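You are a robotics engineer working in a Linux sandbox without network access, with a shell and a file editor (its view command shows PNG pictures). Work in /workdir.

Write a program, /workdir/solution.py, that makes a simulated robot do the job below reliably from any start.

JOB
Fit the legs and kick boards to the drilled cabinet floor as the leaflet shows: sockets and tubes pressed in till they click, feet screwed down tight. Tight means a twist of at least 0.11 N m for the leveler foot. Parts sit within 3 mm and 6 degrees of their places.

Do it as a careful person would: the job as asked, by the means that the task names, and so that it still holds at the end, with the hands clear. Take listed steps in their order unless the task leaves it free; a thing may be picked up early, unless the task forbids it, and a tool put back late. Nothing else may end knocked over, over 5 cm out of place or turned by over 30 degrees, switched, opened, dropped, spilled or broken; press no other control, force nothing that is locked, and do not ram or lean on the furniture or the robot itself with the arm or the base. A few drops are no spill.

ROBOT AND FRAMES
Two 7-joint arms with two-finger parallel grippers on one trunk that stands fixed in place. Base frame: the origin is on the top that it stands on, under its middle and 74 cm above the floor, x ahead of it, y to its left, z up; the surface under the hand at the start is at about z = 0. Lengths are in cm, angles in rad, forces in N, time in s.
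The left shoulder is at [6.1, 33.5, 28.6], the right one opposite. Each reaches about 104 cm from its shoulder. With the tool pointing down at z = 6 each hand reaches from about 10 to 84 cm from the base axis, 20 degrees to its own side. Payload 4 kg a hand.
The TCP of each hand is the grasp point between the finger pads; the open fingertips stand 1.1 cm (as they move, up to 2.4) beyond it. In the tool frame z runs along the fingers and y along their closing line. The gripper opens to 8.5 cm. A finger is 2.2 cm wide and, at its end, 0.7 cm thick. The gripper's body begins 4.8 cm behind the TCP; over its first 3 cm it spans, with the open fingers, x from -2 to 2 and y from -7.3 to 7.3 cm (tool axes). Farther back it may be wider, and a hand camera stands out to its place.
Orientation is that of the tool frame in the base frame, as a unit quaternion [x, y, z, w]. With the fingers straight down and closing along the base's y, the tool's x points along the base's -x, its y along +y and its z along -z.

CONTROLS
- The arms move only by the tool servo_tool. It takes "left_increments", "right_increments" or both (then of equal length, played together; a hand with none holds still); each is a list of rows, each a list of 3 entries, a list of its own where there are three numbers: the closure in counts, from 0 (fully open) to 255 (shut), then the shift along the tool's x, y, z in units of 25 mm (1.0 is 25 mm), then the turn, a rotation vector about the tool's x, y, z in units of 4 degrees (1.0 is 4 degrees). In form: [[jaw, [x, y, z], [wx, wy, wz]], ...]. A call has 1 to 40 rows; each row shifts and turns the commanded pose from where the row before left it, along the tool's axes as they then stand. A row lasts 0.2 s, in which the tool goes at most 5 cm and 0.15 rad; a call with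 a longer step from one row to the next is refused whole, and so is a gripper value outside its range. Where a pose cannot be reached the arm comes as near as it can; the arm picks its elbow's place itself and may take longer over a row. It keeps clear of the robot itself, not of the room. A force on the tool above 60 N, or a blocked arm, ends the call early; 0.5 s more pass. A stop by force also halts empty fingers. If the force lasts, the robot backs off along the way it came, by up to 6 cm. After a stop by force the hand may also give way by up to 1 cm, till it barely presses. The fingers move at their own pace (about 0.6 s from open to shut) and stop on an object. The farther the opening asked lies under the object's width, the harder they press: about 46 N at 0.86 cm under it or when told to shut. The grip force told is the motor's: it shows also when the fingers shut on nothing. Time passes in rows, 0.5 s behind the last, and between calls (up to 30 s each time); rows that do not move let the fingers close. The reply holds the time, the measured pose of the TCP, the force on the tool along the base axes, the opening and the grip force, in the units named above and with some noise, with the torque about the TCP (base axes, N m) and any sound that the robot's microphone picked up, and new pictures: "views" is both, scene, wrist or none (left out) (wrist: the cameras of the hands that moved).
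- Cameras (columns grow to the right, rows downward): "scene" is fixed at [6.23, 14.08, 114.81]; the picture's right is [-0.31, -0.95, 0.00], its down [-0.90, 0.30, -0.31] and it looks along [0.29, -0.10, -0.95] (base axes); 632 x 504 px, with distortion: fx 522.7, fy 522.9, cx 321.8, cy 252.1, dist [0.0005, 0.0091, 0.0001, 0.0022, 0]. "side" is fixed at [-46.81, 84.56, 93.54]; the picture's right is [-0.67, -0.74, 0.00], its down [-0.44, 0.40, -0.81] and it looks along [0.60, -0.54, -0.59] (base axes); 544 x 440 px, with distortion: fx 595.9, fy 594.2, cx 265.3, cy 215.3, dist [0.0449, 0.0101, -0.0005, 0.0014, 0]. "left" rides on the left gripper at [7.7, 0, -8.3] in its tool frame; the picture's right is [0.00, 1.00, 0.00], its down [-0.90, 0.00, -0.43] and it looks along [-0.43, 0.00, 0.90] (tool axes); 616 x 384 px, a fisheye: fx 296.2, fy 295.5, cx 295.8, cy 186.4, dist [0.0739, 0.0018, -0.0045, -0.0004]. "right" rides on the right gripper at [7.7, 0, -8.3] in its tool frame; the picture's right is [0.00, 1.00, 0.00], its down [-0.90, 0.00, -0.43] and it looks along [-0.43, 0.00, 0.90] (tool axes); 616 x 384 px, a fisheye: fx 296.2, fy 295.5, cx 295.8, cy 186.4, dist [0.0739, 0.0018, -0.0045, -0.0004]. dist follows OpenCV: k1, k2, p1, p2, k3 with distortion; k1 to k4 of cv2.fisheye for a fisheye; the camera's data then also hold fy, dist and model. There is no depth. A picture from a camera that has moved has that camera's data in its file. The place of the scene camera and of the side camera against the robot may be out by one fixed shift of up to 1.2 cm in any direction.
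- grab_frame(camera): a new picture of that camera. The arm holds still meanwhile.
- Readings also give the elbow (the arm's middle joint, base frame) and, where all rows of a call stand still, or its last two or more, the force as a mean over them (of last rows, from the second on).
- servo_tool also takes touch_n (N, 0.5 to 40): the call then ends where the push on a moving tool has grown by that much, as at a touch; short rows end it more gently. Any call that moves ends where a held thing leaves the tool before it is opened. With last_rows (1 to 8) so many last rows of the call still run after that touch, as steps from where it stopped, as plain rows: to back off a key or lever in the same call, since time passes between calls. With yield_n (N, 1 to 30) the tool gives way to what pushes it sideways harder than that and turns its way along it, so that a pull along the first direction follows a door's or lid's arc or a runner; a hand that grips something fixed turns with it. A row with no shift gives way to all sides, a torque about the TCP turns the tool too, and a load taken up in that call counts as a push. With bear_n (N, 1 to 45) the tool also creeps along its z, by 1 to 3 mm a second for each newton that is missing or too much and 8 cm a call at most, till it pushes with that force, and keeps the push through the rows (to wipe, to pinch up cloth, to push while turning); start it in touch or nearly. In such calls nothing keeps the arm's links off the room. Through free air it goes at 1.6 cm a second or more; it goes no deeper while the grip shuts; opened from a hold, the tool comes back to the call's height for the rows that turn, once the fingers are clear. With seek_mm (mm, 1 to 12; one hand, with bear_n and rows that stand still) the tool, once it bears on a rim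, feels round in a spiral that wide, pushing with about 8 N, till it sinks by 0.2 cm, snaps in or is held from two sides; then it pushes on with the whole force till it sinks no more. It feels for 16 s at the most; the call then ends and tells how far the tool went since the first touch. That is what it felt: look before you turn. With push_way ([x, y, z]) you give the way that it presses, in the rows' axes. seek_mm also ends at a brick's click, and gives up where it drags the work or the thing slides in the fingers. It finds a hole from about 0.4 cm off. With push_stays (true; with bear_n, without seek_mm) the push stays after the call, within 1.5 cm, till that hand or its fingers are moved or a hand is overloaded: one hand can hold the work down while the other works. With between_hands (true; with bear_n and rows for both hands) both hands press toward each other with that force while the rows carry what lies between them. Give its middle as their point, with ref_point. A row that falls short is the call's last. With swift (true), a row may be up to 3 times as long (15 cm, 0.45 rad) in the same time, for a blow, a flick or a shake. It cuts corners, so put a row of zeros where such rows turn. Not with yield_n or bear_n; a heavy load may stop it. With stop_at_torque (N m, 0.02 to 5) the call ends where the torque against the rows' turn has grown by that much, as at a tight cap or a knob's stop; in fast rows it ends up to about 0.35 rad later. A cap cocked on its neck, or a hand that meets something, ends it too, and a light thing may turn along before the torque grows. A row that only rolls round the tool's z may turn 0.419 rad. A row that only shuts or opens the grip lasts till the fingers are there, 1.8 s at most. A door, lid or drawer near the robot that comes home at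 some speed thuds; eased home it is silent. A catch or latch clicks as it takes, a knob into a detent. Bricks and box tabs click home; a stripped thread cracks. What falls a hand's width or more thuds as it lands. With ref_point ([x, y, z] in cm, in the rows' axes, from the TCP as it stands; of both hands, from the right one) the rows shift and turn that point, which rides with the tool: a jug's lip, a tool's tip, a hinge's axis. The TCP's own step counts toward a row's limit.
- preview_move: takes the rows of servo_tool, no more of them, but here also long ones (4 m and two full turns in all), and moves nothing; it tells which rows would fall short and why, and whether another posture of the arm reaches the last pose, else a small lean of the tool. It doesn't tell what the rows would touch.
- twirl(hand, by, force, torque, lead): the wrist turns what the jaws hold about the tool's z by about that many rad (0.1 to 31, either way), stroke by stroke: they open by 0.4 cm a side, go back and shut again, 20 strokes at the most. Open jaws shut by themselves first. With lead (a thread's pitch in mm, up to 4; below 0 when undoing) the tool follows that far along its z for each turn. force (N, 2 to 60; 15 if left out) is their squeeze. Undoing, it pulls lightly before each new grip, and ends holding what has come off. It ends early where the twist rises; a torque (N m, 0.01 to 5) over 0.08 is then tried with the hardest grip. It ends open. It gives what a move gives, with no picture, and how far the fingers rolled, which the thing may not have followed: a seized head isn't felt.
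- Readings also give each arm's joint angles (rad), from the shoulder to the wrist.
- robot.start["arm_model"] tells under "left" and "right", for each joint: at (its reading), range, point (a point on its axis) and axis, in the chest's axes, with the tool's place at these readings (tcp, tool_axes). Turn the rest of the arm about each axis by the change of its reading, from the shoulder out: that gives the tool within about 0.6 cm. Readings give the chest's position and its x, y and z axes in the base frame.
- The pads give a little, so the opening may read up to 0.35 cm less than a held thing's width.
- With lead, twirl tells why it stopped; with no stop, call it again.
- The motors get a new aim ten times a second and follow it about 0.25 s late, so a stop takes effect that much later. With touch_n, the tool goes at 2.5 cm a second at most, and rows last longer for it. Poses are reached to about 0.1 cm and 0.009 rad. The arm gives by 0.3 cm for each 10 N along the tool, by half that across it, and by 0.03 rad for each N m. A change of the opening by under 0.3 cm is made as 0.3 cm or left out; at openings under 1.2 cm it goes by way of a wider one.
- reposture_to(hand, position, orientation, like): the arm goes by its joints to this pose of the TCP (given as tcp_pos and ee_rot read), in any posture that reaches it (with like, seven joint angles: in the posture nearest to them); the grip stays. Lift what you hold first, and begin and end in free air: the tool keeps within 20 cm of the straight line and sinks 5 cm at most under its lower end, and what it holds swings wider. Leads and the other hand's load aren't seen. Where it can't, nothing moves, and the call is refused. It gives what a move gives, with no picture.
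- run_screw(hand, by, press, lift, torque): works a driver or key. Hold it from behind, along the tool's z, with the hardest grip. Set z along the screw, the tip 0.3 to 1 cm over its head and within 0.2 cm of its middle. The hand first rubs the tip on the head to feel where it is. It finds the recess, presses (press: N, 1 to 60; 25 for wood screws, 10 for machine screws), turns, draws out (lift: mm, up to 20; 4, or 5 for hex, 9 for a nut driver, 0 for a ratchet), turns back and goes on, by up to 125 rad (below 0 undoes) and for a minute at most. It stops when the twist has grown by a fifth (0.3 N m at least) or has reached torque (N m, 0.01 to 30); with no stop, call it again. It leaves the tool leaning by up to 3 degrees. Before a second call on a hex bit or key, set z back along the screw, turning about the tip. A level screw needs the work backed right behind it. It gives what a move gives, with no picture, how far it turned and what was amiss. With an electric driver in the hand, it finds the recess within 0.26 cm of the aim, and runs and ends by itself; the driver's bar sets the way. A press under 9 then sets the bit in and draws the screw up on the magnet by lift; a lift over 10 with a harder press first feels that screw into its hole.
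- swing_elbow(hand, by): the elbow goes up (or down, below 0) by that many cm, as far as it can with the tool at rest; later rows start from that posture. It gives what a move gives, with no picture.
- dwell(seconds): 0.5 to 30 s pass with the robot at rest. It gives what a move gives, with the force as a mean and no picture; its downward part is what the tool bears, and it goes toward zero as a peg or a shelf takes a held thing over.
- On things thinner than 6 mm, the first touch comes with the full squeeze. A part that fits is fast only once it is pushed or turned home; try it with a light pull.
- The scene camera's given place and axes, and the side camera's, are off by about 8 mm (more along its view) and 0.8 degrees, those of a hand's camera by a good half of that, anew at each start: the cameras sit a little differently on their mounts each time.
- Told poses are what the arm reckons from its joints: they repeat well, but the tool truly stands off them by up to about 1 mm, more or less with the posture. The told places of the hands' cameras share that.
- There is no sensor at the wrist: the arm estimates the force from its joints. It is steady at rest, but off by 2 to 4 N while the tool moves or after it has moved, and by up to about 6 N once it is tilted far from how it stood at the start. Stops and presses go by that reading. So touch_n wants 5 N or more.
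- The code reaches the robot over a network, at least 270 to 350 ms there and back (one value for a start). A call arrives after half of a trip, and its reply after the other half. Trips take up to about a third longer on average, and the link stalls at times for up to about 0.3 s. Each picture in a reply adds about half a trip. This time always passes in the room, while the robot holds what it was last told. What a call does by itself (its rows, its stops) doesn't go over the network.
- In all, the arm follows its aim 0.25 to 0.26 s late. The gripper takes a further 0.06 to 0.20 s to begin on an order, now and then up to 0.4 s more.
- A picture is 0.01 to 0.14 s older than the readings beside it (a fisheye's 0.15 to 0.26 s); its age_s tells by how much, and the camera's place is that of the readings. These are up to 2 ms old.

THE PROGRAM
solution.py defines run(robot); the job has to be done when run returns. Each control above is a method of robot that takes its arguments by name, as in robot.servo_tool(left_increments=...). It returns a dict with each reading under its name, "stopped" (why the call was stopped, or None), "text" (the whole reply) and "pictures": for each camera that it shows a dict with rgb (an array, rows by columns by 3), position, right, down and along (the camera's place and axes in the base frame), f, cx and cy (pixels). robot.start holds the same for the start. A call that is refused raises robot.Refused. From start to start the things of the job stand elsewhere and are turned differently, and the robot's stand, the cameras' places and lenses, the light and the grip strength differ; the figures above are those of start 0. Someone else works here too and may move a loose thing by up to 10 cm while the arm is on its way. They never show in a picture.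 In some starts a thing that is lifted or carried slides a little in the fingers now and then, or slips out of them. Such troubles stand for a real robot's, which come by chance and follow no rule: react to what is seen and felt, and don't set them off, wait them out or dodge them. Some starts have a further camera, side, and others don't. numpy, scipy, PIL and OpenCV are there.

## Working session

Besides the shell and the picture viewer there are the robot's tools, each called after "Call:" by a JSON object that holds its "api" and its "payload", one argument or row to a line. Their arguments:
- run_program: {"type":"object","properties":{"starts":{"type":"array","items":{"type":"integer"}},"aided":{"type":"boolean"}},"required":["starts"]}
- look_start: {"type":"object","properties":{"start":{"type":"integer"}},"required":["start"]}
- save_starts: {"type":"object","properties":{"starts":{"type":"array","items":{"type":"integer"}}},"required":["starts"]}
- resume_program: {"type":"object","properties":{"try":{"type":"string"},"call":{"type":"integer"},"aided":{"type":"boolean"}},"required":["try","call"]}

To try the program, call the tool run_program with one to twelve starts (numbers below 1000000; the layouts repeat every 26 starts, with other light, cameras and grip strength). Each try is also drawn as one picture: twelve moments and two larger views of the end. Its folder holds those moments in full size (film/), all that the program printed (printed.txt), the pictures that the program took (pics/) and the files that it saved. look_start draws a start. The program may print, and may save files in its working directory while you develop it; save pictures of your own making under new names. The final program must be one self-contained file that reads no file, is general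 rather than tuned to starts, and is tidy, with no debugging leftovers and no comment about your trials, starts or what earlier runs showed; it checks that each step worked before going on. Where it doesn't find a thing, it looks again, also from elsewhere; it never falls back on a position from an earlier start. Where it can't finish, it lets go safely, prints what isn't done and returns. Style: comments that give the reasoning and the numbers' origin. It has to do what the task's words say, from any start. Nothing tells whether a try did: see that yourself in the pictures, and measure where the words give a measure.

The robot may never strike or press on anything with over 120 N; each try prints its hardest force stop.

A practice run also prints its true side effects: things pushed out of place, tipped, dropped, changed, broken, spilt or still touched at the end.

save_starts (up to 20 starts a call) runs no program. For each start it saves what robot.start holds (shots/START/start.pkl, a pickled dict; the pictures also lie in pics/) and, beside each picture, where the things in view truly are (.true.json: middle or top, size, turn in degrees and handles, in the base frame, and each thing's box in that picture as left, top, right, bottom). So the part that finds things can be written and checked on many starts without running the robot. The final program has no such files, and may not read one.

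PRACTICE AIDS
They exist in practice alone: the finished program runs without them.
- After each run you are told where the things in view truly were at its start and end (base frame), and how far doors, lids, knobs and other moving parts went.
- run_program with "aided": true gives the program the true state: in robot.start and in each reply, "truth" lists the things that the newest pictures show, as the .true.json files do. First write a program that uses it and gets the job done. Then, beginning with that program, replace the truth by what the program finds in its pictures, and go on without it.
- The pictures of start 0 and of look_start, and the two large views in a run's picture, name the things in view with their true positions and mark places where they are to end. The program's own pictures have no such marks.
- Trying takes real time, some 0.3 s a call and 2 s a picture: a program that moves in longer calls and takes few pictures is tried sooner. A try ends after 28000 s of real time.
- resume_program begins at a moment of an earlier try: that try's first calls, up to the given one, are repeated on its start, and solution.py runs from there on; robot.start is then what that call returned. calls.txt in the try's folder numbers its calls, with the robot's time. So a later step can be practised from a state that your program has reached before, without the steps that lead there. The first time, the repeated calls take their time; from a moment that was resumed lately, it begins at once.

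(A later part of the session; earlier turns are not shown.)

```bash
cd /workdir && sed -n 144,160p src/p3_vision.py; cat src/p4*.py
```

```text
    return total / (weight + 0.1)


def guesses(kind, rest, yaws, views, known, count, where=True):
    """The likeliest poses of a kind in one way of resting: its colour inside, none just around it."""
    thing = Thing(kind, rest)
    solids, top = thing.solids(), thing.body().corners()[:, 2].max()
    reach = int((max(length(solid.corners()[:, :2]).max() for solid in solids) + 2) / CELL)
    if kind == "leaflet":            # by its stand
        heights = [0.1]
    elif top < 5:
        heights = [max(top - 1, top / 2)]
    else:                            # the connector's sides mirror the table
        heights = [top - 0.3] if kind == "connector" else [0.3 * top, 0.8 * top]
    maps = evidence(kind, views, known, heights)
    steps = np.arange(-reach, reach + 1) * CELL
    best, best_yaw = np.full((2, *CELLS.shape[:2]), -9.0)


# ======================================================================== moving an arm

class Setback(Exception):
    """A step went otherwise than planned; the job looks again and tries anew."""


class NoWay(Setback):
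    """A move has not been begun: there is no room for it, or the robot has refused it."""


ELBOW_ROOM = 0.12                    # joints are planned this far from their ends
WAY_GAP = 2.5                        # free moves keep this far from all that is known
TOUCH = 6                            # the force reading is off by up to 4 N while the tool moves


class Arm:
    """One arm: its readings, its moves, and the ways that it can take between solids."""

    def __init__(self, robot, side):
        self.robot, self.side, self.chain = robot, side, Chain(robot.start, side)
        self.mount = np.eye(4)       # the camera's true pose in the frame of its told one
        self.opening = FULL_OPENING  # as last asked for
        self.load = None             # the thing in the fingers ...
        self.hold = None             # ... and its pose in the tool frame
        self.clicks = 0              # how many clicks have been heard in its moves
        self.trail = []              # the corners of its last ways
        self.dice = np.random.default_rng(0)
        # Parked, the hand hangs 43 cm up and well out to its own side.
        self.parked = np.array([0.9 if side == "left" else -0.9, -0.1, 0, 1.55, 0, 1.6, 0]) * self.chain.signs
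        self.read(robot.start)
        self.aim = self.tool

    # ---------------------------------------------------------------- calls to the robot

    def read(self, reply):
        self.tool = shift(reply[f"{self.side}_tcp_pos"])
        self.tool[:3, :3] = Rotation.from_quat(reply[f"{self.side}_ee_rot"]).as_matrix()
        self.q = np.array(reply[f"{self.side}_joint angles"])
        self.width = reply[f"{self.side}_gripper_width"]
        self.stopped, self.rolled = reply.get("stopped") or "", reply.get("fingers rolled", 0.0)
        self.clicks += any(line.startswith("heard") and "snap" in line for line in reply.get("text", "").splitlines())
        if self.load:
            self.load.pose = self.tool @ self.hold

    def call(self, control, aim, **arguments):
        """Run a control that is meant to end at the aim.

        Rows add to the commanded pose, which the tool follows to 0.1 cm; after a stop or a push
        the robot goes on from where the tool stands.
        """
        try:
            self.read(getattr(self.robot, control)(**arguments))
        except self.robot.Refused as refusal:
            raise NoWay(f"the {self.side} arm refuses a move: {refusal}") from None
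        distance, angle = apart(aim, self.tool)
        self.aim = aim if not self.stopped and distance < 0.25 and angle < 0.02 else self.tool
        if self.load and (self.width < 0.6 or "left the tool" in self.stopped):
            kind, self.load.lost, self.load = self.load.kind, True, None
            raise Setback(f"a {kind} has slipped out of the fingers")
        if self.stopped and control != "twirl" and "as much as was asked" not in self.stopped:
            raise Setback(self.stopped)

    def rows(self, steps, **options):
        """Play steps (poses, each in the frame of the one before) with the opening last asked for."""
        jaw = round(255 * (1 - self.opening / FULL_OPENING))
        for first in range(0, len(steps), 40):
            aim, rows = self.aim, []
            for step in steps[first:first + 40]:
                aim = aim @ step
                rows.append([jaw, (place(step) / 2.5).tolist(),
                             (Rotation.from_matrix(step[:3, :3]).as_rotvec() / (4 * DEG)).tolist()])
            self.call("servo_tool", aim, **{f"{self.side}_increments": rows}, **options)
            if self.stopped:
                break

    def line(self, goal, pace=2.5, **options):
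        """Go straight to a pose, by `pace` cm a row; false if a touch that was asked for stopped the tool."""
        for _ in range(2):           # the first move after a hard push falls up to 2.4 cm short
            distance, angle = apart(self.aim, goal)
            count = max(1, math.ceil(distance / pace), math.ceil(angle / 0.12))
            poses = [between(self.aim, goal, i / count) for i in range(count + 1)]
            self.rows([inv(a) @ b for a, b in zip(poses, poses[1:])], **options)
            if self.stopped or apart(self.tool, goal)[0] < 0.3:
                return not self.stopped
        if apart(self.tool, goal)[0] > 0.6:
            raise Setback(f"the {self.side} arm falls short of a pose")
        return True

    def exactly(self, goal):
        """Go through free air to a pose, and once more where the servo leaves more over than it mostly does."""
        free = self.line(goal, 0.5, touch_n=TOUCH + 6)
        distance, angle = apart(self.tool, goal)
        if free and (distance > 0.12 or angle > 0.012):
            free = self.line(goal @ inv(self.tool) @ self.aim, touch_n=TOUCH + 6)
        if not free:
            raise Setback(f"the {self.side} hand has met something")

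    def rise(self, by, pace=2.0, **options):
        return self.line(shift(by * Z) @ self.aim, pace, **options)

    def bear(self, force, rows, **options):
        """Push straight down with a force, for so many rows."""
        self.rows([np.eye(4)] * rows, bear_n=force, push_way=(-self.tool[2, :3]).tolist(), **options)
        self.aim = self.tool

    def fingers(self, opening):
        self.opening = opening
        self.rows([np.eye(4)])

    def twirl(self, by, torque):
        """Screw what is between the fingers down; true if the twist has risen to the torque."""
        self.call("twirl", self.tool, hand=self.side, by=by, torque=torque, lead=10 * PITCH)
        self.aim, self.opening = self.tool, self.width
        return "twist" in self.stopped

    def repose(self, q):
        """Go by the joints, in two legs where the robot would refuse the whole way or has done so.

        It wants the tool near the straight line, and finds no posture where the wrist is straight.
        """
        postures = np.linspace(self.q, q, 15)
        way = place(self.chain.forward(postures)[0])
        along = unit(way[-1] - way[0])
        aside = way - way[0] - np.clip((way - way[0]) @ along, 0, length(way[-1] - way[0]))[:, None] * along
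        if length(aside).max() < 16 and way[:, 2].min() > min(way[0, 2], way[-1, 2]) - 3.5:
            goal = self.chain.forward(q)[0]
            try:
                self.call("reposture_to", goal, hand=self.side, position=place(goal).tolist(),
                          orientation=Rotation.from_matrix(goal[:3, :3]).as_quat().tolist(), like=q.tolist())
                return
            except NoWay:
                if np.abs(q - self.q).max() < 0.4:
                    raise
        self.repose(max(postures[[7, 5, 9, 3, 11]], key=lambda middle: min(abs(middle[5]), 0.3)))
        self.repose(q)

    # ---------------------------------------------------------------- room for the arm

    def hand_balls(self, opening=None):
        opening = self.width if opening is None else opening
        return np.vstack([pad_balls(opening), body_balls(opening)])

    def balls(self):
        """Middles and radii of the balls that cover the whole arm as it stands."""
        (links, radii), hand = self.chain.link_balls(self.q), self.hand_balls()
        return np.vstack([links, carry(self.tool, hand[:, :3])]), np.concatenate([radii, hand[:, 3]])

    def solids(self, q):
        """The arm in a posture, as an obstacle to the other one."""
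        (links, radii), hand, tool = self.chain.link_balls(q), body_balls(FULL_OPENING), self.chain.forward(q)[0]
        middles, radii = np.vstack([links, carry(tool, hand[:, :3])]), np.concatenate([radii, hand[:, 3]])
        tip = place(tool @ shift([0, 0, -3]))
        return [Solid(shift(middle), np.full(3, radius), True)
                for middle, radius in [*zip(middles[radii > 2.9], radii[radii > 2.9]), (tip, 7.5)]]

    def link_gaps(self, q, solids):
        """The links' gap from the solids, the table and, from the elbow on, the arm's own column."""
        middles, radii = self.chain.link_balls(q)
        return np.minimum.reduce([gaps(middles[:, 2:], radii[2:], solids),
                                  gaps(middles[:, 5:], radii[5:], COLUMNS[self.side]),
                                  (middles[..., 2] - radii).min(1)])

    def hand_gaps(self, tools, hand, solids):
        """The gap of balls that ride with the tool from the solids, the table and the arm's column."""
        middles = carry(tools, hand[:, :3])
        return np.minimum(gaps(middles, hand[:, 3], solids + COLUMNS[self.side] + [self.shoulder()]),
                          (middles[..., 2] - hand[:, 3]).min(1))

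    def shoulder(self):
        return Solid(shift([*self.chain.points[0, :2], 30]), np.array([7.0, 7.0, 7.0]), True)

    def postures(self, tools, solids, start=None):
        """For each tool pose the best joints and their cost (infinite where there are none).

        Dear are: a long way from `start`, a joint near its end, a straight wrist or elbow (where
        the joints race), a wrist bent backward (the way there leads through the straight one),
        a leaning elbow, and links close to something.
        """
        q = self.chain.postures(tools)
        with np.errstate(invalid="ignore"):
            room, bend = self.chain.room(q), np.minimum(np.abs(q[..., 5]), q[..., 3])
            way = np.abs(q - (self.q if start is None else start)) * [1, 1, 1, 1, 1, 1, 0.5]
            cost = (0.4 * way.max(-1) + 3 * np.maximum(0.4 - room, 0) + 4 * np.maximum(0.6 - bend, 0)
                    + 2.5 * (q[..., 5] < 0) + 0.3 * np.abs(q[..., 2]))
            cost = np.where((room > ELBOW_ROOM) & (bend > 0.25), cost, np.inf)
        some = np.isfinite(cost)
        if some.any():
            gap = self.link_gaps(q[some], solids)
            cost[some] += np.where(gap > 1.0, 0.5 * (3 - gap), np.inf)
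        rows, best = np.arange(len(q)), cost.argmin(1)
        return q[rows, best], cost[rows, best]

    def track(self, q, goal, solids):
        """The joints after a straight move of the tool from posture q, or None if it is not to be made."""
        start = self.chain.forward(q)[0]
        distance, angle = apart(start, goal)
        way = [q]
        for share in np.linspace(0, 1, 2 + int(distance / 2 + angle / 0.1))[1:]:
            way.append(self.chain.follow(way[-1], between(start, goal, share)))
        way = np.array(way)
        if (apart(self.chain.forward(way[-1])[0], goal)[0] < 0.05 and self.chain.room(way).min() > 0.05
                and np.abs(np.diff(way, axis=0)).max() < 0.35 and self.link_gaps(way, solids).min() > 0.5):
            return way[-1]
        return None

    def route(self, goal, solids):
        """Corners of a free way through joint space from here to the goal posture, or None."""
        ways = (self.draw_route(goal, solids, spread) for spread in (0.3, 0.45, 0.2, 0.6))
        return next((way for way in ways if way is not None), None)

    def draw_route(self, goal, solids, spread):
        """One search for such a way.

        The corners are drawn from the two ends lifted straight up or shifted aside, from the way that
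        the arm has come by, and from random postures between; the shortest chain is checked leg by
        leg until one is free.
        """
        hand = self.hand_balls()
        if self.load:
            hand = np.vstack([hand, np.c_[carry(self.hold, balls(self.load.kind)),
                                          np.zeros(len(balls(self.load.kind)))]])

        def gap(q):
            tools = self.chain.forward(q)[0]
            lowest = (carry(tools, hand[:, :3])[..., 2] - hand[:, 3]).min(1)
            return np.minimum(self.link_gaps(q, solids), self.hand_gaps(tools, hand, solids)), lowest

        nodes = [self.q, goal]
        for q in (self.q, goal):
            for _ in range(4):
                q = self.chain.follow(q, shift([0, 0, 6]) @ self.chain.forward(q)[0], 5)
                nodes.append(q)
        share = self.dice.random((80, 1))
        nodes += list(nodes[3] + share * (nodes[7] - nodes[3]) + self.dice.normal(0, spread, (80, 7)))
        for q in (self.q, goal):
            aside = shift(self.dice.uniform([-1, -1, 0], [1, 1, 1], (16, 3)) * 50 * spread)
            nodes += list(self.chain.follow(np.tile(q, (16, 1)), aside @ self.chain.forward(q)[0], 5))
        nodes = np.array(nodes + self.trail)
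        clear, lowest = gap(nodes)
        # Ends that are near something excuse a way as near; low flat things are flown over in any case.
        least, floor = min(WAY_GAP, *(clear[:2] - 0.3)), min(10, *(lowest[:2] - 1))
        good = (clear > least) & (lowest > floor) & (self.chain.room(nodes) > 0.05) & (np.abs(nodes[:, 5]) > 0.25)
        good[:2] = True
        nodes = nodes[good]
        swing = np.abs(nodes[:, None] - nodes).max(-1)
        # A halt costs as much as 0.4 rad. A load is best carried low, where a fall does it no harm.
        cost = swing + 0.4 + (0.02 * (lowest[good, None] + lowest[good]) if self.load else 0)
        checked = set()
        for _ in range(150):
            total, before = dijkstra(cost, indices=1, return_predecessors=True)
            if not np.isfinite(total[0]):
                break
            way = [0]
            while way[-1] != 1:
                way.append(before[way[-1]])
            for a, b in zip(way, way[1:]):
                if (a, b) not in checked:
                    clear, lowest = gap(np.linspace(nodes[a], nodes[b], 3 + int(swing[a, b] / 0.025)))
                    if clear.min() < least or lowest.min() < floor:
                        cost[a, b] = cost[b, a] = np.inf
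                        break
                    checked.add((a, b))
            else:
                return nodes[way[1:]]
        return None

    def travel(self, goal, solids):
        """Take a free way to the goal posture."""
        way = self.route(goal, solids)
        if way is None:
            raise NoWay(f"the {self.side} arm finds no free way")
        self.trail = [*self.trail[-4:], self.q, *way]
        for q in way:
            self.repose(q)
```

```bash
cd /workdir && cat src/p5*.py
```

```text
# ======================================================================== choosing grips

# A grip: tool poses in the part's frame (all round the axis for a round part), the part's width
# there, what speaks against it, and whether it is firm and upright enough to fit the part with.
Grip = collections.namedtuple("Grip", "tools width cost fits")
Stand = collections.namedtuple("Stand", "cost tool q opening")      # one of those poses as an arm can take it
Plan = collections.namedtuple("Plan", "cost arm part grip pick goal put")
LIFT = 7.0                           # parts are approached from, and lifted to, this far above
PICK_PLAYS, PUT_PLAYS = (2.6, 1.4, 0.8), (1.4, 0.8)     # how much wider than a part the fingers open
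AROUND = np.arange(0, 360, 15)


def grip(point, width, spins, pitch, bite, cost, fits=True, aside=0.0):
    """Fingers round a point of the part, pitched by degrees, their tips `bite` cm past the point."""
    tool = turn(Y, pitch * DEG) @ DOWN @ shift([aside, 0, bite - tip_reach(width)])
    return Grip(shift(point) @ turn(Z, np.multiply(spins, DEG)) @ tool, width, cost, fits)


@functools.cache
def grips(kind):
    """The ways to hold a kind, the best first. The steep ones serve to right a part that has fallen over."""
    both, found = (-1, 1), []
    if kind == "socket":             # by the collar, the fingertips just short of the flange; else by the flange
        found.append(grip([0, 0, 2.9], 3.75, AROUND, 0, 1.05, 0))
        found += [grip([0, 0, 3.3], 3.75, AROUND, s * pitch, 0.9, 0.5 + pitch / 40, pitch < 40)
                  for pitch in (10, 20, 35, 50, 65, 80) for s in both]
        found += [grip([0, 0, 1.4], 5.6, AROUND, s * pitch, 0.7, 3, False) for pitch in (135, 160) for s in both]
    elif kind == "foot":             # by the pad's rim; in the rack the tips cannot go under it
        found += [grip([0, 0, 2.7], 4.78, AROUND, 0, bite, 1.1 - bite) for bite in (1.1, 0.65)]
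        found += [grip([0, 0, 2.7], 4.78, AROUND, s * pitch, 0.4, 1 + pitch / 40) for pitch in (10, 20, 35) for s in both]
        found += [grip([0, 0, 2.7], 4.78, AROUND, 0, 0.4, 3, False, 0.7 * s) for s in both]
        found += [grip([0, 0, 2.5], 4.78, AROUND, s * pitch, 0.6, 2.5, pitch < 60) for pitch in (50, 70) for s in both]
        found += [grip([0, 0, 2.2], 4.78, AROUND, s * pitch, 0.25, 3, False) for pitch in (135, 155) for s in both]
    elif kind == "tube":
        found += [grip([0, 0, 6.6], 2.8, AROUND, pitch, 1.5, abs(pitch) / 40) for pitch in (0, -25, 25)]
        # Lying, its axis is 1.4 over the table, and a fingertip's corner may go 1.15 under the axis.
        for pitch, s, z, under in itertools.product(range(45, 136, 15), both, (5.4, 7.6, 1.8), (1.15, 0.6)):
            bite = (under - 1.1 * abs(math.cos(pitch * DEG))) / math.sin(pitch * DEG)
            cost, fits = 0.5 + abs(z - 5.4) / 3 + 2 * (1.15 - under), pitch <= 60 and z > 5 and under > 1
            found.append(grip([0, 0, z], 2.8, AROUND, s * pitch, bite, cost, fits))
    elif kind == "connector":        # by its top, best with the camera before a channel
        found += [grip([0.4, 0.4, z], 2.58, [spin], pitch, 1.2, abs(pitch) / 40 + z - 8.4 + 0.5 * (spin < 180))
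                  for spin in (0, 90, 180, 270) for pitch in (0, -20, 20, -40, 40) for z in (8.4, 8.8)]
        found += [grip([0.4, 0.4, z], 2.58, [spin], s * pitch, bite, 2 + (z - 6) / 4, False) for z in (6, 7.8)
                  for spin in (0, 90, 180, 270) for s in both for pitch, bite in ((45, 0.3), (60, 0.55), (90, 1.0))]
    else:                            # boards: across the upper edge, best over the middle; else by a clip
        found += [grip([x, 0, 7.0], 1.2, [spin], pitch, bite, abs(pitch) / 40 + abs(x) / 4 + 1.6 - bite)
                  for spin in (0, 180) for x in (0, -3, 3, -6, 6) for pitch in (0, -20, 20, -40, 40)
                  for bite in (1.6, 0.0)]
        along, low, high = CLIPS[kind]
        found += [grip([x, CLIP_OUT, (low + high) / 2], 3.6, [90 * s], s * pitch, 0.9, 5, False)
                  for x in along for s in both for pitch in (35, 50, 65)]
    return sorted(found, key=lambda way: way.cost)


def held(arm):
    """The grip that an arm has on its load."""
    return Grip(turn(Z, AROUND[:None if arm.load.kind in ROUND else 1] * DEG) @ inv(arm.hold), arm.width, 0, True)


def levelled(thing):
    """A thing's pose; a round one is turned about its axis till its y lies level."""
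    up = thing.pose[2, :2]
    if thing.kind not in ROUND or length(up) < 0.01:
        return thing.pose
    return thing.pose @ turn(Z, math.atan2(up[1], up[0]))


def away(tools):
    """The way by which a hand comes and leaves: as nearly straight up as the plane of its pads allows."""
    across = tools[..., :3, 1]
    return unit(Z - across * across[..., 2:])


def stand(arm, grip, thing, solids, plays, start=None):
    """The best way for an arm to stand in a grip at a thing, or None.

    The hand must get there from above with its fingers open by one of the plays, the first for choice.
    """
    tools = levelled(thing) @ grip.tools
    tools = tools[(tools[:, 2, 2] < -0.3) & (np.abs(tools[:, 2, 1]) < (0.55 if thing.kind in ROUND else 0.8))]
    near = [solid for solid in solids if solid.distance(thing.middle()[None])[0] < 30]
    if len(tools):
        tools = tools[arm.hand_gaps(tools, pad_balls(grip.width), near) > 0.1]
    if not len(tools):
        return None
    ways = (shift(np.multiply.outer([0, 1.5, 3, 5, LIFT], away(tools))) @ tools).reshape(-1, 4, 4)

    def gap(hand, solids):
        return arm.hand_gaps(ways, hand, solids).reshape(5, -1).min(0)

    cost, openings = np.full((2, len(tools)), np.inf)
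    itself = [] if arm.load else thing.solids()
    for i, opening in enumerate(np.minimum(grip.width + np.array(plays), FULL_OPENING)):
        if np.isinf(cost).any():
            body = gap(body_balls(opening), near)
            free = (np.isinf(cost) & (body > 0.25) & (gap(pad_balls(opening + 0.2), near) > 0.1)
                    & (gap(arm.hand_balls(opening), itself) > 0))
            cost[free], openings[free] = 0.5 * i + 0.6 * np.maximum(1.8 - body[free], 0), opening
    tools, cost, openings = (values[np.isfinite(cost)] for values in (tools, cost, openings))
    if not len(tools):
        return None
    q, posture_cost = arm.postures(tools, solids, start)
    cost += posture_cost + 1.5 * (1 + tools[:, 2, 2]) + 4 * np.abs(tools[:, 2, 1])      # best upright and level
    for tool in thing.tried:         # a stand that has failed, or its mirror image, would fail again
        cost += 3 * ((length(place(tools) - place(tool)) < 1.5) & (np.abs(tools[:, :3, 1] @ tool[:3, 1]) > 0.9)
                     & (tools[:, :3, 2] @ tool[:3, 2] > 0.98))
    for i in np.argsort(cost)[:3]:
        if np.isfinite(cost[i]) and arm.track(q[i], shift(LIFT * away(tools[i])) @ tools[i], solids) is not None:
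            return Stand(cost[i], tools[i], q[i], openings[i])
    return None


class Planner:
    """Finds the arm and the grip that bring a part to a goal, while all else stays as it is."""

    def __init__(self, arms, solids):
        """solids(arm, part) gives what is in an arm's way besides that part."""
        self.arms, self.solids, self.stands = arms, functools.cache(solids), {}

    def stand(self, arm, way, thing, part, plays):
        key = arm, id(way), thing, part, plays
        if key not in self.stands:
            self.stands[key] = stand(arm, way, thing, self.solids(arm, part), plays)
        return self.stands[key]

    def best(self, part, start, goals, fitting):
        """The best plan that takes the part from a start to one of the goals (all things of its kind)."""
        best = None
        for way in grips(part.kind):
            if best and best.cost < way.cost + 2:       # picking and putting hardly ever cost less
                break
            for arm in self.arms if way.fits or not fitting else ():
                pick = self.stand(arm, way, start, part, PICK_PLAYS)
                for goal in goals if pick else ():
                    put = self.stand(arm, way, goal, part, PUT_PLAYS)
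                    if put and (not best or way.cost + pick.cost + put.cost < best.cost):
                        best = Plan(way.cost + pick.cost + put.cost, arm, part, way, pick, goal, put)
        return best

    def smoothed(self, plan):
        """The plan with its two postures as much alike as may be, so that the load swings little."""
        solids = self.solids(plan.arm, plan.part)
        put = stand(plan.arm, plan.grip, plan.goal, solids, PUT_PLAYS, plan.pick.q) or plan.put
        pick = stand(plan.arm, plan.grip, plan.part, solids, PICK_PLAYS, put.q) or plan.pick
        return plan._replace(pick=pick, put=put)

    def direct(self, parts, seats):
        """The best plan that fits one of the parts in one of the seats, or None."""
        return cheapest(self.best(part, part, seats, True) for part in parts)

    def fits(self, goal, part):
        """Whether there is room to set a part down in the pose of a goal."""
        points = goal.points()
        return gaps(points[None, points[:, 2] > goal.lowest() + 1], 0, self.solids(self.arms[0], part))[0] > 0.9

    def staged(self, part, seats, spots, later=None):
        """The best plan that sets a part down on one of the spots, so that a later planner can fit it from there.

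        Failing that, a part that has fallen over is at least turned toward upright.
        """
        kind, found, partly = part.kind, [], []
        for tilt in RESTS[kind]:
            for spot in spots:
                for pose in spun(shift(spot) @ resting(kind, tilt), kind, 8 if tilt % 180 or kind not in ROUND else 1):
                    goal = Thing(kind, pose)
                    first = self.fits(goal, part) and self.best(part, part, [goal], False)
                    second = first and (later or self).best(part, goal, seats, True)
                    if second:
                        found.append(first._replace(cost=first.cost + second.cost))
                    elif first and goal.tilt() < part.tilt() - 30:
                        partly.append(first._replace(cost=first.cost + goal.tilt() / 20))
                if len(found) > 2:
                    break
            if found:
                break
        return cheapest(found or partly)

    def shoved(self, part, inland):
        """The best plan that slides a part, with shut fingertips, to where a hand can grip it.

        That frees a tube that lies between the racks. Long things are pushed along their axes only.
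        inland(point) tells how far a point is from the table's edge.
        """
        others, found = self.solids(self.arms[0], part), []
        lying = part.kind in END_OVER and abs(part.tilt() - 90) < 30
        for bearing in math.atan2(*part.pose[1::-1, 2]) / DEG + np.arange(0, 360, 180 if lying else 45):
            way, free = turn(Z, bearing * DEG)[:3, 0], 0
            while free < 27 and inland(part.middle() + free * way) > 7:
                if gaps(part.points()[None] + (free + 1) * way + 0.3 * Z, 0, others)[0] < -0.25:
                    break
                free += 1
            pokes, goals = list(self.pokes(part, bearing)) if free else [], []
            for far in range(free, 0, -3) if pokes else ():
                goal = Thing(part.kind, shift(far * way) @ part.pose)
                if taken := self.best(part, goal, [goal], False):
                    goals.append((taken.cost + far / (6 if lying else 3), far, goal))
            for (arm, poke, pick), (cost, far, goal) in itertools.product(pokes, sorted(goals)[:3]):
                tools, solids = shift(np.outer(np.arange(far + 2), way)) @ pick.tool, self.solids(arm, part)
                if (arm.hand_gaps(tools, arm.hand_balls(0), solids).min() > 0.15
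                        and arm.track(pick.q, tools[-1], solids) is not None):
                    found.append(Plan(cost + poke.cost + pick.cost, arm, part, poke, pick, goal, None))
        return cheapest(found)

    def pokes(self, part, bearing):
        """Arms, grips and stands that have shut fingertips just behind a part, to push it toward the bearing."""
        way = turn(Z, bearing * DEG)[:3, 0]
        behind = part.middle() - (((part.middle() - part.points()) @ way).max() + 1.9) * way
        for pitch, high, spin in itertools.product((0, -20, 20, -40, 40), (0.4, 1.9), AROUND[::2]):
            tips = [*behind[:2], part.lowest() + high + 1.1 * math.sin(abs(pitch) * DEG)]
            poke = grip(tips, 0, [bearing + spin], pitch, 0, high + abs(pitch) / 40)
            poke = poke._replace(tools=inv(levelled(part)) @ poke.tools)
            for arm in self.arms:
                if pick := stand(arm, poke, part, self.solids(arm, part), (0,)):
                    yield arm, poke, pick


def cheapest(plans):
    return min(filter(None, plans), key=lambda plan: plan.cost, default=None)
```

```bash
cd /workdir && cat src/p6*.py
```

```text
# ======================================================================== keeping track of the bench

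LOOK_OPENING = 4.2                   # fingers that are shut further hide the middle of the picture


def camera_on(point, bearing, slant, distance):
    """A camera that looks at a point, leaning toward the bearing by `slant` degrees (below 0: away)."""
    return (flat(*point[:2], bearing, point[2]) @ turn(Y, -slant * DEG) @ turn(X, math.pi)
            @ turn(Z, math.pi / 2) @ shift([0, 0, -distance]))


class Bench:
    """What is where, as the hand cameras have seen it."""

    def __init__(self, robot):
        self.robot = robot
        self.arms = [Arm(robot, "left"), Arm(robot, "right")]
        self.floor, self.racks, self.leaflet, self.parts = None, None, None, []
        # What is in the way but has no model. At first that is all up to the leaflet's height.
        self.blocks = [box(22, 120, -120, 120, 0, 29)]
        self.misses = []             # parts that were not there when a hand came for them
        self.focus = None            # the thing last worked on

    def other(self, arm):
        return self.arms[arm is self.arms[0]]

    def fitted(self, kind=None):
        return [part for part in self.parts if part.seat is not None and kind in (None, part.kind)]

    def loose(self, kind):
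        return [part for part in self.parts if part.seat is None and part.kind == kind]

    def seats(self, kind):
        """The free seats of a kind, as things in the poses in which they are let go."""
        free = [seat for seat in SEATS[kind] if not any(part.seat is seat for part in self.parts)]
        return [Thing(kind, self.floor.pose @ seat @ shift(PROUD.get(kind, 0) * Z), seat) for seat in free]

    def inland(self, points):
        """How far points lie inside the table's edge."""
        local = (points[..., None, :2] - place(self.racks.pose)[:2]) @ self.racks.pose[:2, :2] - TABLE
        along = unit(np.roll(TABLE, -1, 0) - TABLE)
        return (along[:, 0] * local[..., 1] - along[:, 1] * local[..., 0]).min(-1)

    def things(self, *but):
        return [thing for thing in (self.floor, self.racks, self.leaflet, *self.parts) if thing and thing not in but]

    def obstacles(self, arm, *but, parked=False):
        other = self.other(arm)
        return (POST + [BEHIND_POST] + COLUMNS[other.side] + other.solids(other.parked if parked else other.q)
                + self.blocks + solids_of(self.things(*but, arm.load)))

    def cover(self, *but):
        return hiding(self.things(*but))

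    def park(self, arm):
        if np.abs(arm.q - arm.parked).max() > 0.2:
            arm.travel(arm.parked, self.obstacles(arm))

    def go(self, arm, q):
        self.park(self.other(arm))
        arm.travel(q, self.obstacles(arm))

    # ---------------------------------------------------------------- looking

    def look(self, arm):
        return View(self.robot.grab_frame(camera=arm.side)["pictures"][arm.side], arm, self.arms)

    def look_from(self, arms, cameras):
        """A list with a picture from the handiest of the camera poses (the first for choice), if any can be had."""
        tools, ways = np.array(cameras) @ inv(CAMERA), []
        for arm in arms:
            solids = self.obstacles(arm, parked=True)
            q, cost = arm.postures(tools, solids)
            cost[arm.hand_gaps(tools, arm.hand_balls(), solids) < 2] = np.inf
            ways += [(cost[i] + i / len(cost), arm, q[i]) for i in np.flatnonzero(np.isfinite(cost))]
        for _, arm, q in sorted(ways, key=lambda way: way[0])[:3]:
            with contextlib.suppress(NoWay):
                self.go(arm, q)
                return [self.look(arm)]
        return []

    def sweep(self, arm, astray=0):
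        """Four pictures from 45 cm that cover an arm's half of the bench; `astray` cm off the usual places."""
        side, views = 1 if arm.side == "left" else -1, []
        for x, y, bearing in ((27, 54, 150), (38, 42, 10), (42, 12, -30), (16, 12, -110)):
            eye = [x, side * y, 45] + astray * arm.dice.uniform([-1, -1, -1], [1, 1, 0])
            views += self.look_from([arm], [camera_on(eye, side * (bearing + more) * DEG, slant, 0)
                                            for slant in (0, 10) for more in (0, -20, 20)])
        return views

    def look_over(self, point):
        """Two pictures of a place on the table from 38 cm, with the hand turned differently."""
        views = []
        for bearing in (0, 120):
            views += self.look_from(self.arms, [camera_on(point * [1, 1, 0], (bearing + more) * DEG, slant, 38)
                                                for slant in (0, -15, 15) for more in (0, 30, -30, 180, 210, 150)])
        return views

    def circle(self, arm):
        """Three pictures of the floor with the hand turned differently, which tell how its camera sits."""
        middle, views = place(self.floor.pose @ shift([0, 0, FLOOR_TOP])), []
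        bearing = math.atan2(*(middle - arm.chain.points[0])[1::-1])
        for aside in (-75, 0, 75):
            views += self.look_from([arm], [camera_on(middle, bearing + (aside + more) * DEG, 0, 32) @ shift([0, 3, 0])
                                            for more in (0, 15, -15, 30, -30)])
        return views

    def survey(self):
        """Look over the whole bench, calibrate both hand cameras on the floor, and find everything."""
        for arm in self.arms:        # up and back first: the hands may start just over the leaflet
            back = unit((arm.chain.points[0] - place(arm.tool)) * [1, 1, 0])
            with contextlib.suppress(Setback):
                arm.line(shift(6 * back + max(0, 35 - arm.tool[2, 3]) * Z) @ arm.tool, 4)
        views = []
        for astray in (0, 8, 8, 8):
            views += self.sweep(self.arms[1], astray) + self.sweep(self.arms[0], astray)
            if self.find_floor(views) and self.find_furniture(views):
                break
        else:
            raise Setback("the cabinet floor, the racks and the leaflet are not all to be seen")
        views += self.circle(self.arms[0]) + self.circle(self.arms[1])
        self.find_floor(views)
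        self.find_furniture(views)
        for fallen in (False, True):
            self.find_parts(views, fallen)

    def find_floor(self, views):
        """Find the cabinet floor wherever it lies, if it shows; its front is the side with the blue label."""
        mounts, found = {arm: arm.mount for arm in self.arms}, []
        for pose in guesses("floor", np.eye(4), np.arange(0, 180, 5) * DEG, views, [], 2):
            floor = Thing("floor", pose)
            for reach in (14, 5):
                score = fit(floor, views, [], [2, 2, 0, 0, 0, 0.1], reach=reach, mounts=self.arms)
            found.append((score, floor, [arm.mount for arm in self.arms]))
            for arm in self.arms:
                arm.mount = mounts[arm]
        score, floor, mounts = max(found, key=lambda find: find[0], default=(0, None, None))
        if score < (0.3 if self.fitted() else 0.4):
            return False
        for arm, mount in zip(self.arms, mounts):
            arm.mount = mount
        self.floor = self.floor or Thing("floor", floor.pose)

        def likeness(pose):
            self.move_floor(pose)
            label = carry(pose, [(x, y, FLOOR_TOP) for x in range(-2, 6) for y in (-8, -7, -6, -5)])
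            return (shade(label, views, [], lambda view: view.tint("label"))
                    + support([edges(part, view, self.cover(part), 3) for part in self.fitted() for view in views]))

        self.move_floor(max(spun(floor.pose, "floor", 2), key=likeness))
        return True

    def find_furniture(self, views):
        """Find the racks, which tell where the table is, and the leaflet on it; true if both show."""
        def find(kind, yaws, flips, where):
            things = [Thing(kind, pose) for guess in guesses(kind, np.eye(4), yaws * DEG, views, [], 3, where)
                      for pose in spun(guess, kind, flips)]
            for thing, reach in itertools.product(things, (14, 6)):
                thing.score = fit(thing, views, [], [3, 3, 0, 0, 0, 0.15], reach=reach)
            return max((thing for thing in things if thing.score > 0.45), key=lambda thing: thing.score, default=None)

        self.racks = find("racks", np.arange(0, 180, 5), 2, True) or self.racks
        if self.racks:
            yaws = heading(self.racks.pose) / DEG % 360 + np.arange(-30, 31, 5)
            self.leaflet = find("leaflet", yaws, 1, self.inland(CELLS) > 5) or self.leaflet
        if self.leaflet:
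            self.blocks = [solid.moved(self.racks.pose) for solid in FIXTURES]
        return bool(self.leaflet)

    def doubt(self, thing):
        """What speaks against a find: that a hand has looked there in vain before."""
        return 0.15 * sum(miss.kind == thing.kind and length(miss.middle() - thing.middle()) < 2 for miss in self.misses)

    def find_parts(self, views, fallen):
        """Find the parts that are not known yet, on the table but not behind the leaflet; gives them."""
        behind = carry(inv(self.leaflet.pose), np.dstack([CELLS, 0 * CELLS[..., 0]]))
        where, fresh = (self.inland(CELLS) > 0) & ((behind[..., 0] < 0) | (np.abs(behind[..., 1]) > 21)), []
        for kinds in (BOARDS, ("connector", *ROUND)):
            wanted = [kind for kind in kinds for _ in range(len(self.seats(kind)) - len(self.loose(kind)))]
            seats = [seat for kind in kinds for seat in self.seats(kind) if self.focus and kind == self.focus.kind]
            found = search(wanted, views, self.things(), where, fallen, seats, self.doubt) if wanted else []
            self.parts += found
            fresh += found
        for part, view in itertools.product(fresh, views):
            if part.kind == "tube" and unit(place(view.pose) - part.middle()) @ part.pose[:3, 2] > 0.7:
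                self.read_ends(part, view)
        return fresh

    def follow_floor(self, views):
        """Find the floor, with what is fitted to it, near where it was; true if it is there.

        The fit is free to take up the arm's own error, so that it holds for this hand as it stands.
        """
        floor, riders = self.floor, self.fitted()
        known = flat(*place(floor.pose)[:2], heading(floor.pose))
        found = [(0.45, known)]      # right fits score 0.63 to 0.88, partly right ones up to 0.52
        for reach, spread in ((8, 0.3), (20, 1.5), (45, 3.0)):
            self.move_floor(known)
            found.append((fit(floor, views, self.cover(floor, *riders), [spread, spread, 0.1, 0.003, 0.003, spread / 25],
                              reach=reach, riders=riders), floor.pose))
            if found[-1][0] > 0.62:
                break
        floor.score, pose = max(found, key=lambda find: find[0])
        self.move_floor(pose)
        return pose is not known

    def check_floor(self, arm):
        """Take a picture from where a hand stands, by which the floor is found anew."""
        view = self.look(arm)
        if not self.follow_floor([view]):
            self.focus, self.floor.lost = self.floor, True
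            raise Setback("the cabinet floor is not where it was")
        return view

    def move_floor(self, pose):
        change = pose @ inv(self.floor.pose)
        for thing in (self.floor, *self.fitted()):
            thing.pose = change @ thing.pose

    def shown(self, thing, views):
        """Those of the views that would show most of a thing where it is thought to be."""
        points, cover = thing.points(), self.cover(thing, *self.fitted())
        return [view for view in best_views(thing, views, cover)
                if view.shows(points, cover).mean() > 0.7 and length(place(view.pose) - thing.middle()) < 60]

    def review(self, point):
        """Look again at a place, and over the whole bench if something is missing or doubtful then."""
        for arm in self.arms:
            if not arm.load and arm.width < LOOK_OPENING:
                arm.fingers(LOOK_OPENING + 1)
        views, fresh = self.look_over(point), []
        for wider in (False, True):
            if wider:
                views += self.sweep(self.arms[1], 8) + self.sweep(self.arms[0], 8)
            if self.shown(self.floor, views) or self.floor.lost:
                self.floor.lost = not self.follow_floor(views) and not self.find_floor(views)
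            self.parts = [part for part in self.parts if part not in fresh]
            for part in [part for part in self.parts if part.seat is None]:
                seen = self.shown(part, views)
                if len(seen) > 1 and all(arm.load is not part for arm in self.arms) and not self.refit_part(part, seen):
                    self.parts.remove(part)
            fresh = self.find_parts(views, True)
            if (not self.floor.lost and len(self.parts) == sum(map(len, SEATS.values()))
                    and all(part.score - self.doubt(part) > 0.42 for part in fresh)):
                break
        if self.floor.lost:
            raise Setback("the cabinet floor is not to be seen")
        for part in fresh:           # a part that has slipped at its seat may have dropped into it
            for seat in self.seats(part.kind):
                if length((part.middle() - seat.middle()) * [1, 1, 0.15]) < 0.6 and part.tilt() < 10:
                    part.seat = seat.seat

    def over_seat(self, part, views):
        """How far a fitted part stands over its seat; None if it is not there."""
        seat, cover, found = self.floor.pose @ part.seat, self.cover(part), []
        play = 0.04 if part.kind in ROUND else 0.1
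        for up in np.arange(0, PROUD.get(part.kind, 0.6) + 0.1, 0.6):
            part.pose = shift(up * Z) @ seat
            spread = [play, play, 0.3, 0.01, 0.01, 0.1 if part.kind == "connector" else 0.02]
            found.append((fit(part, views, cover, spread), part.pose))
        part.score, part.pose = max(found, key=lambda find: find[0])
        return part.pose[2, 3] - seat[2, 3] if part.score > LIKELY else None

    def refit_part(self, part, views):
        """Find a loose part near where it was, in pictures from close by; true if it is there."""
        cover = self.cover(part)
        found = resolve(settle(part.kind, [part.pose], views, cover, 8), views, cover, True, 8)
        part.score = found.score
        if found.score < LIKELY:
            return False
        part.pose = found.pose
        if part.kind == "tube":
            self.read_ends(part, views[0])
        return True

    def expect(self, part, views):
        """Refit a loose part that a hand has come for."""
        if not self.refit_part(part, views):
            self.misses.append(part)
            part.lost = True
            raise Setback(f"a {part.kind} is not where it was")

    def read_ends(self, tube, view):
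        """Add what a picture tells of which end of a tube is open; its pose has that end at the top.

        Seen at a slant, a bore darkens by 0.16 or more from its far lip toward the eye, whatever the
        light; the closed end by 0.04 at most.
        """
        ring, cover = turn(Z, np.arange(12) * math.pi / 6)[:, :3, 0], self.cover(tube)
        for sign, shown in ((1, tube.pose), (-1, tube.pose @ END_OVER["tube"])):
            eye = carry(inv(shown), [place(view.pose)])[0] - 9.1 * Z
            end = shown @ flat(0, 0, math.atan2(eye[1], eye[0]), 9.1)
            if (unit(eye)[2] > 0.45 and view.shows(carry(end, 1.1 * ring), cover).mean() > 0.9
                    and shade(carry(end, 0.9 * ring), [view], [], lambda view: view.tint("table")) < 0.05):
                light = [shade(carry(end, [(x, y, 0) for y in (-0.3, 0, 0.3)]), [view], [], lambda view: view.light)
                         for x in (0.6, 0.3, 0, -0.3, -0.6, -0.8, -1.0)]
                tube.bore += sign * (22 / length(eye)) ** 2 * np.clip(max(light[3:]) - min(light[:3]) - 0.12, -0.12, 0.4)
        if tube.bore < 0:
            tube.pose, tube.bore = tube.pose @ END_OVER["tube"], -tube.bore

    def check_ends(self, tube):
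        """Look at the ends of a tube, as far as a hand camera gets to see them, till they are known."""
        ring = turn(Z, np.arange(8) * math.pi / 4)[:, :3, 0]
        for ends, turns in (((1, 0), (0, -20, 20, -35, 35)), ((1,), (20, -20, 0, 35, -35)), ((0,), (-20, 20, 0, -35, 35))):
            if tube.bore >= 0.2:
                return
            self.focus, cover, cameras = tube, self.cover(tube) + POST, []
            for slant, more, distance, end in itertools.product((50, 40, 33), turns, (22, 30, 17), ends):
                out = tube.pose[:3, 2] * (2 * end - 1)
                rim = carry(tube.pose, 1.2 * ring + 9.1 * end * Z)
                camera = camera_on(rim.mean(0), math.atan2(out[1], out[0]) + more * DEG, -slant, distance)
                if -camera[:3, 2] @ out > 0.5 and not any(solid.hides(place(camera), rim).any() for solid in cover):
                    cameras.append(camera)
            views = self.look_from(self.arms, cameras) if cameras else []
            if views:
                self.expect(tube, views)
        tube.bore = max(tube.bore, 0.2)              # go by the best guess: the wrong end will not click
```

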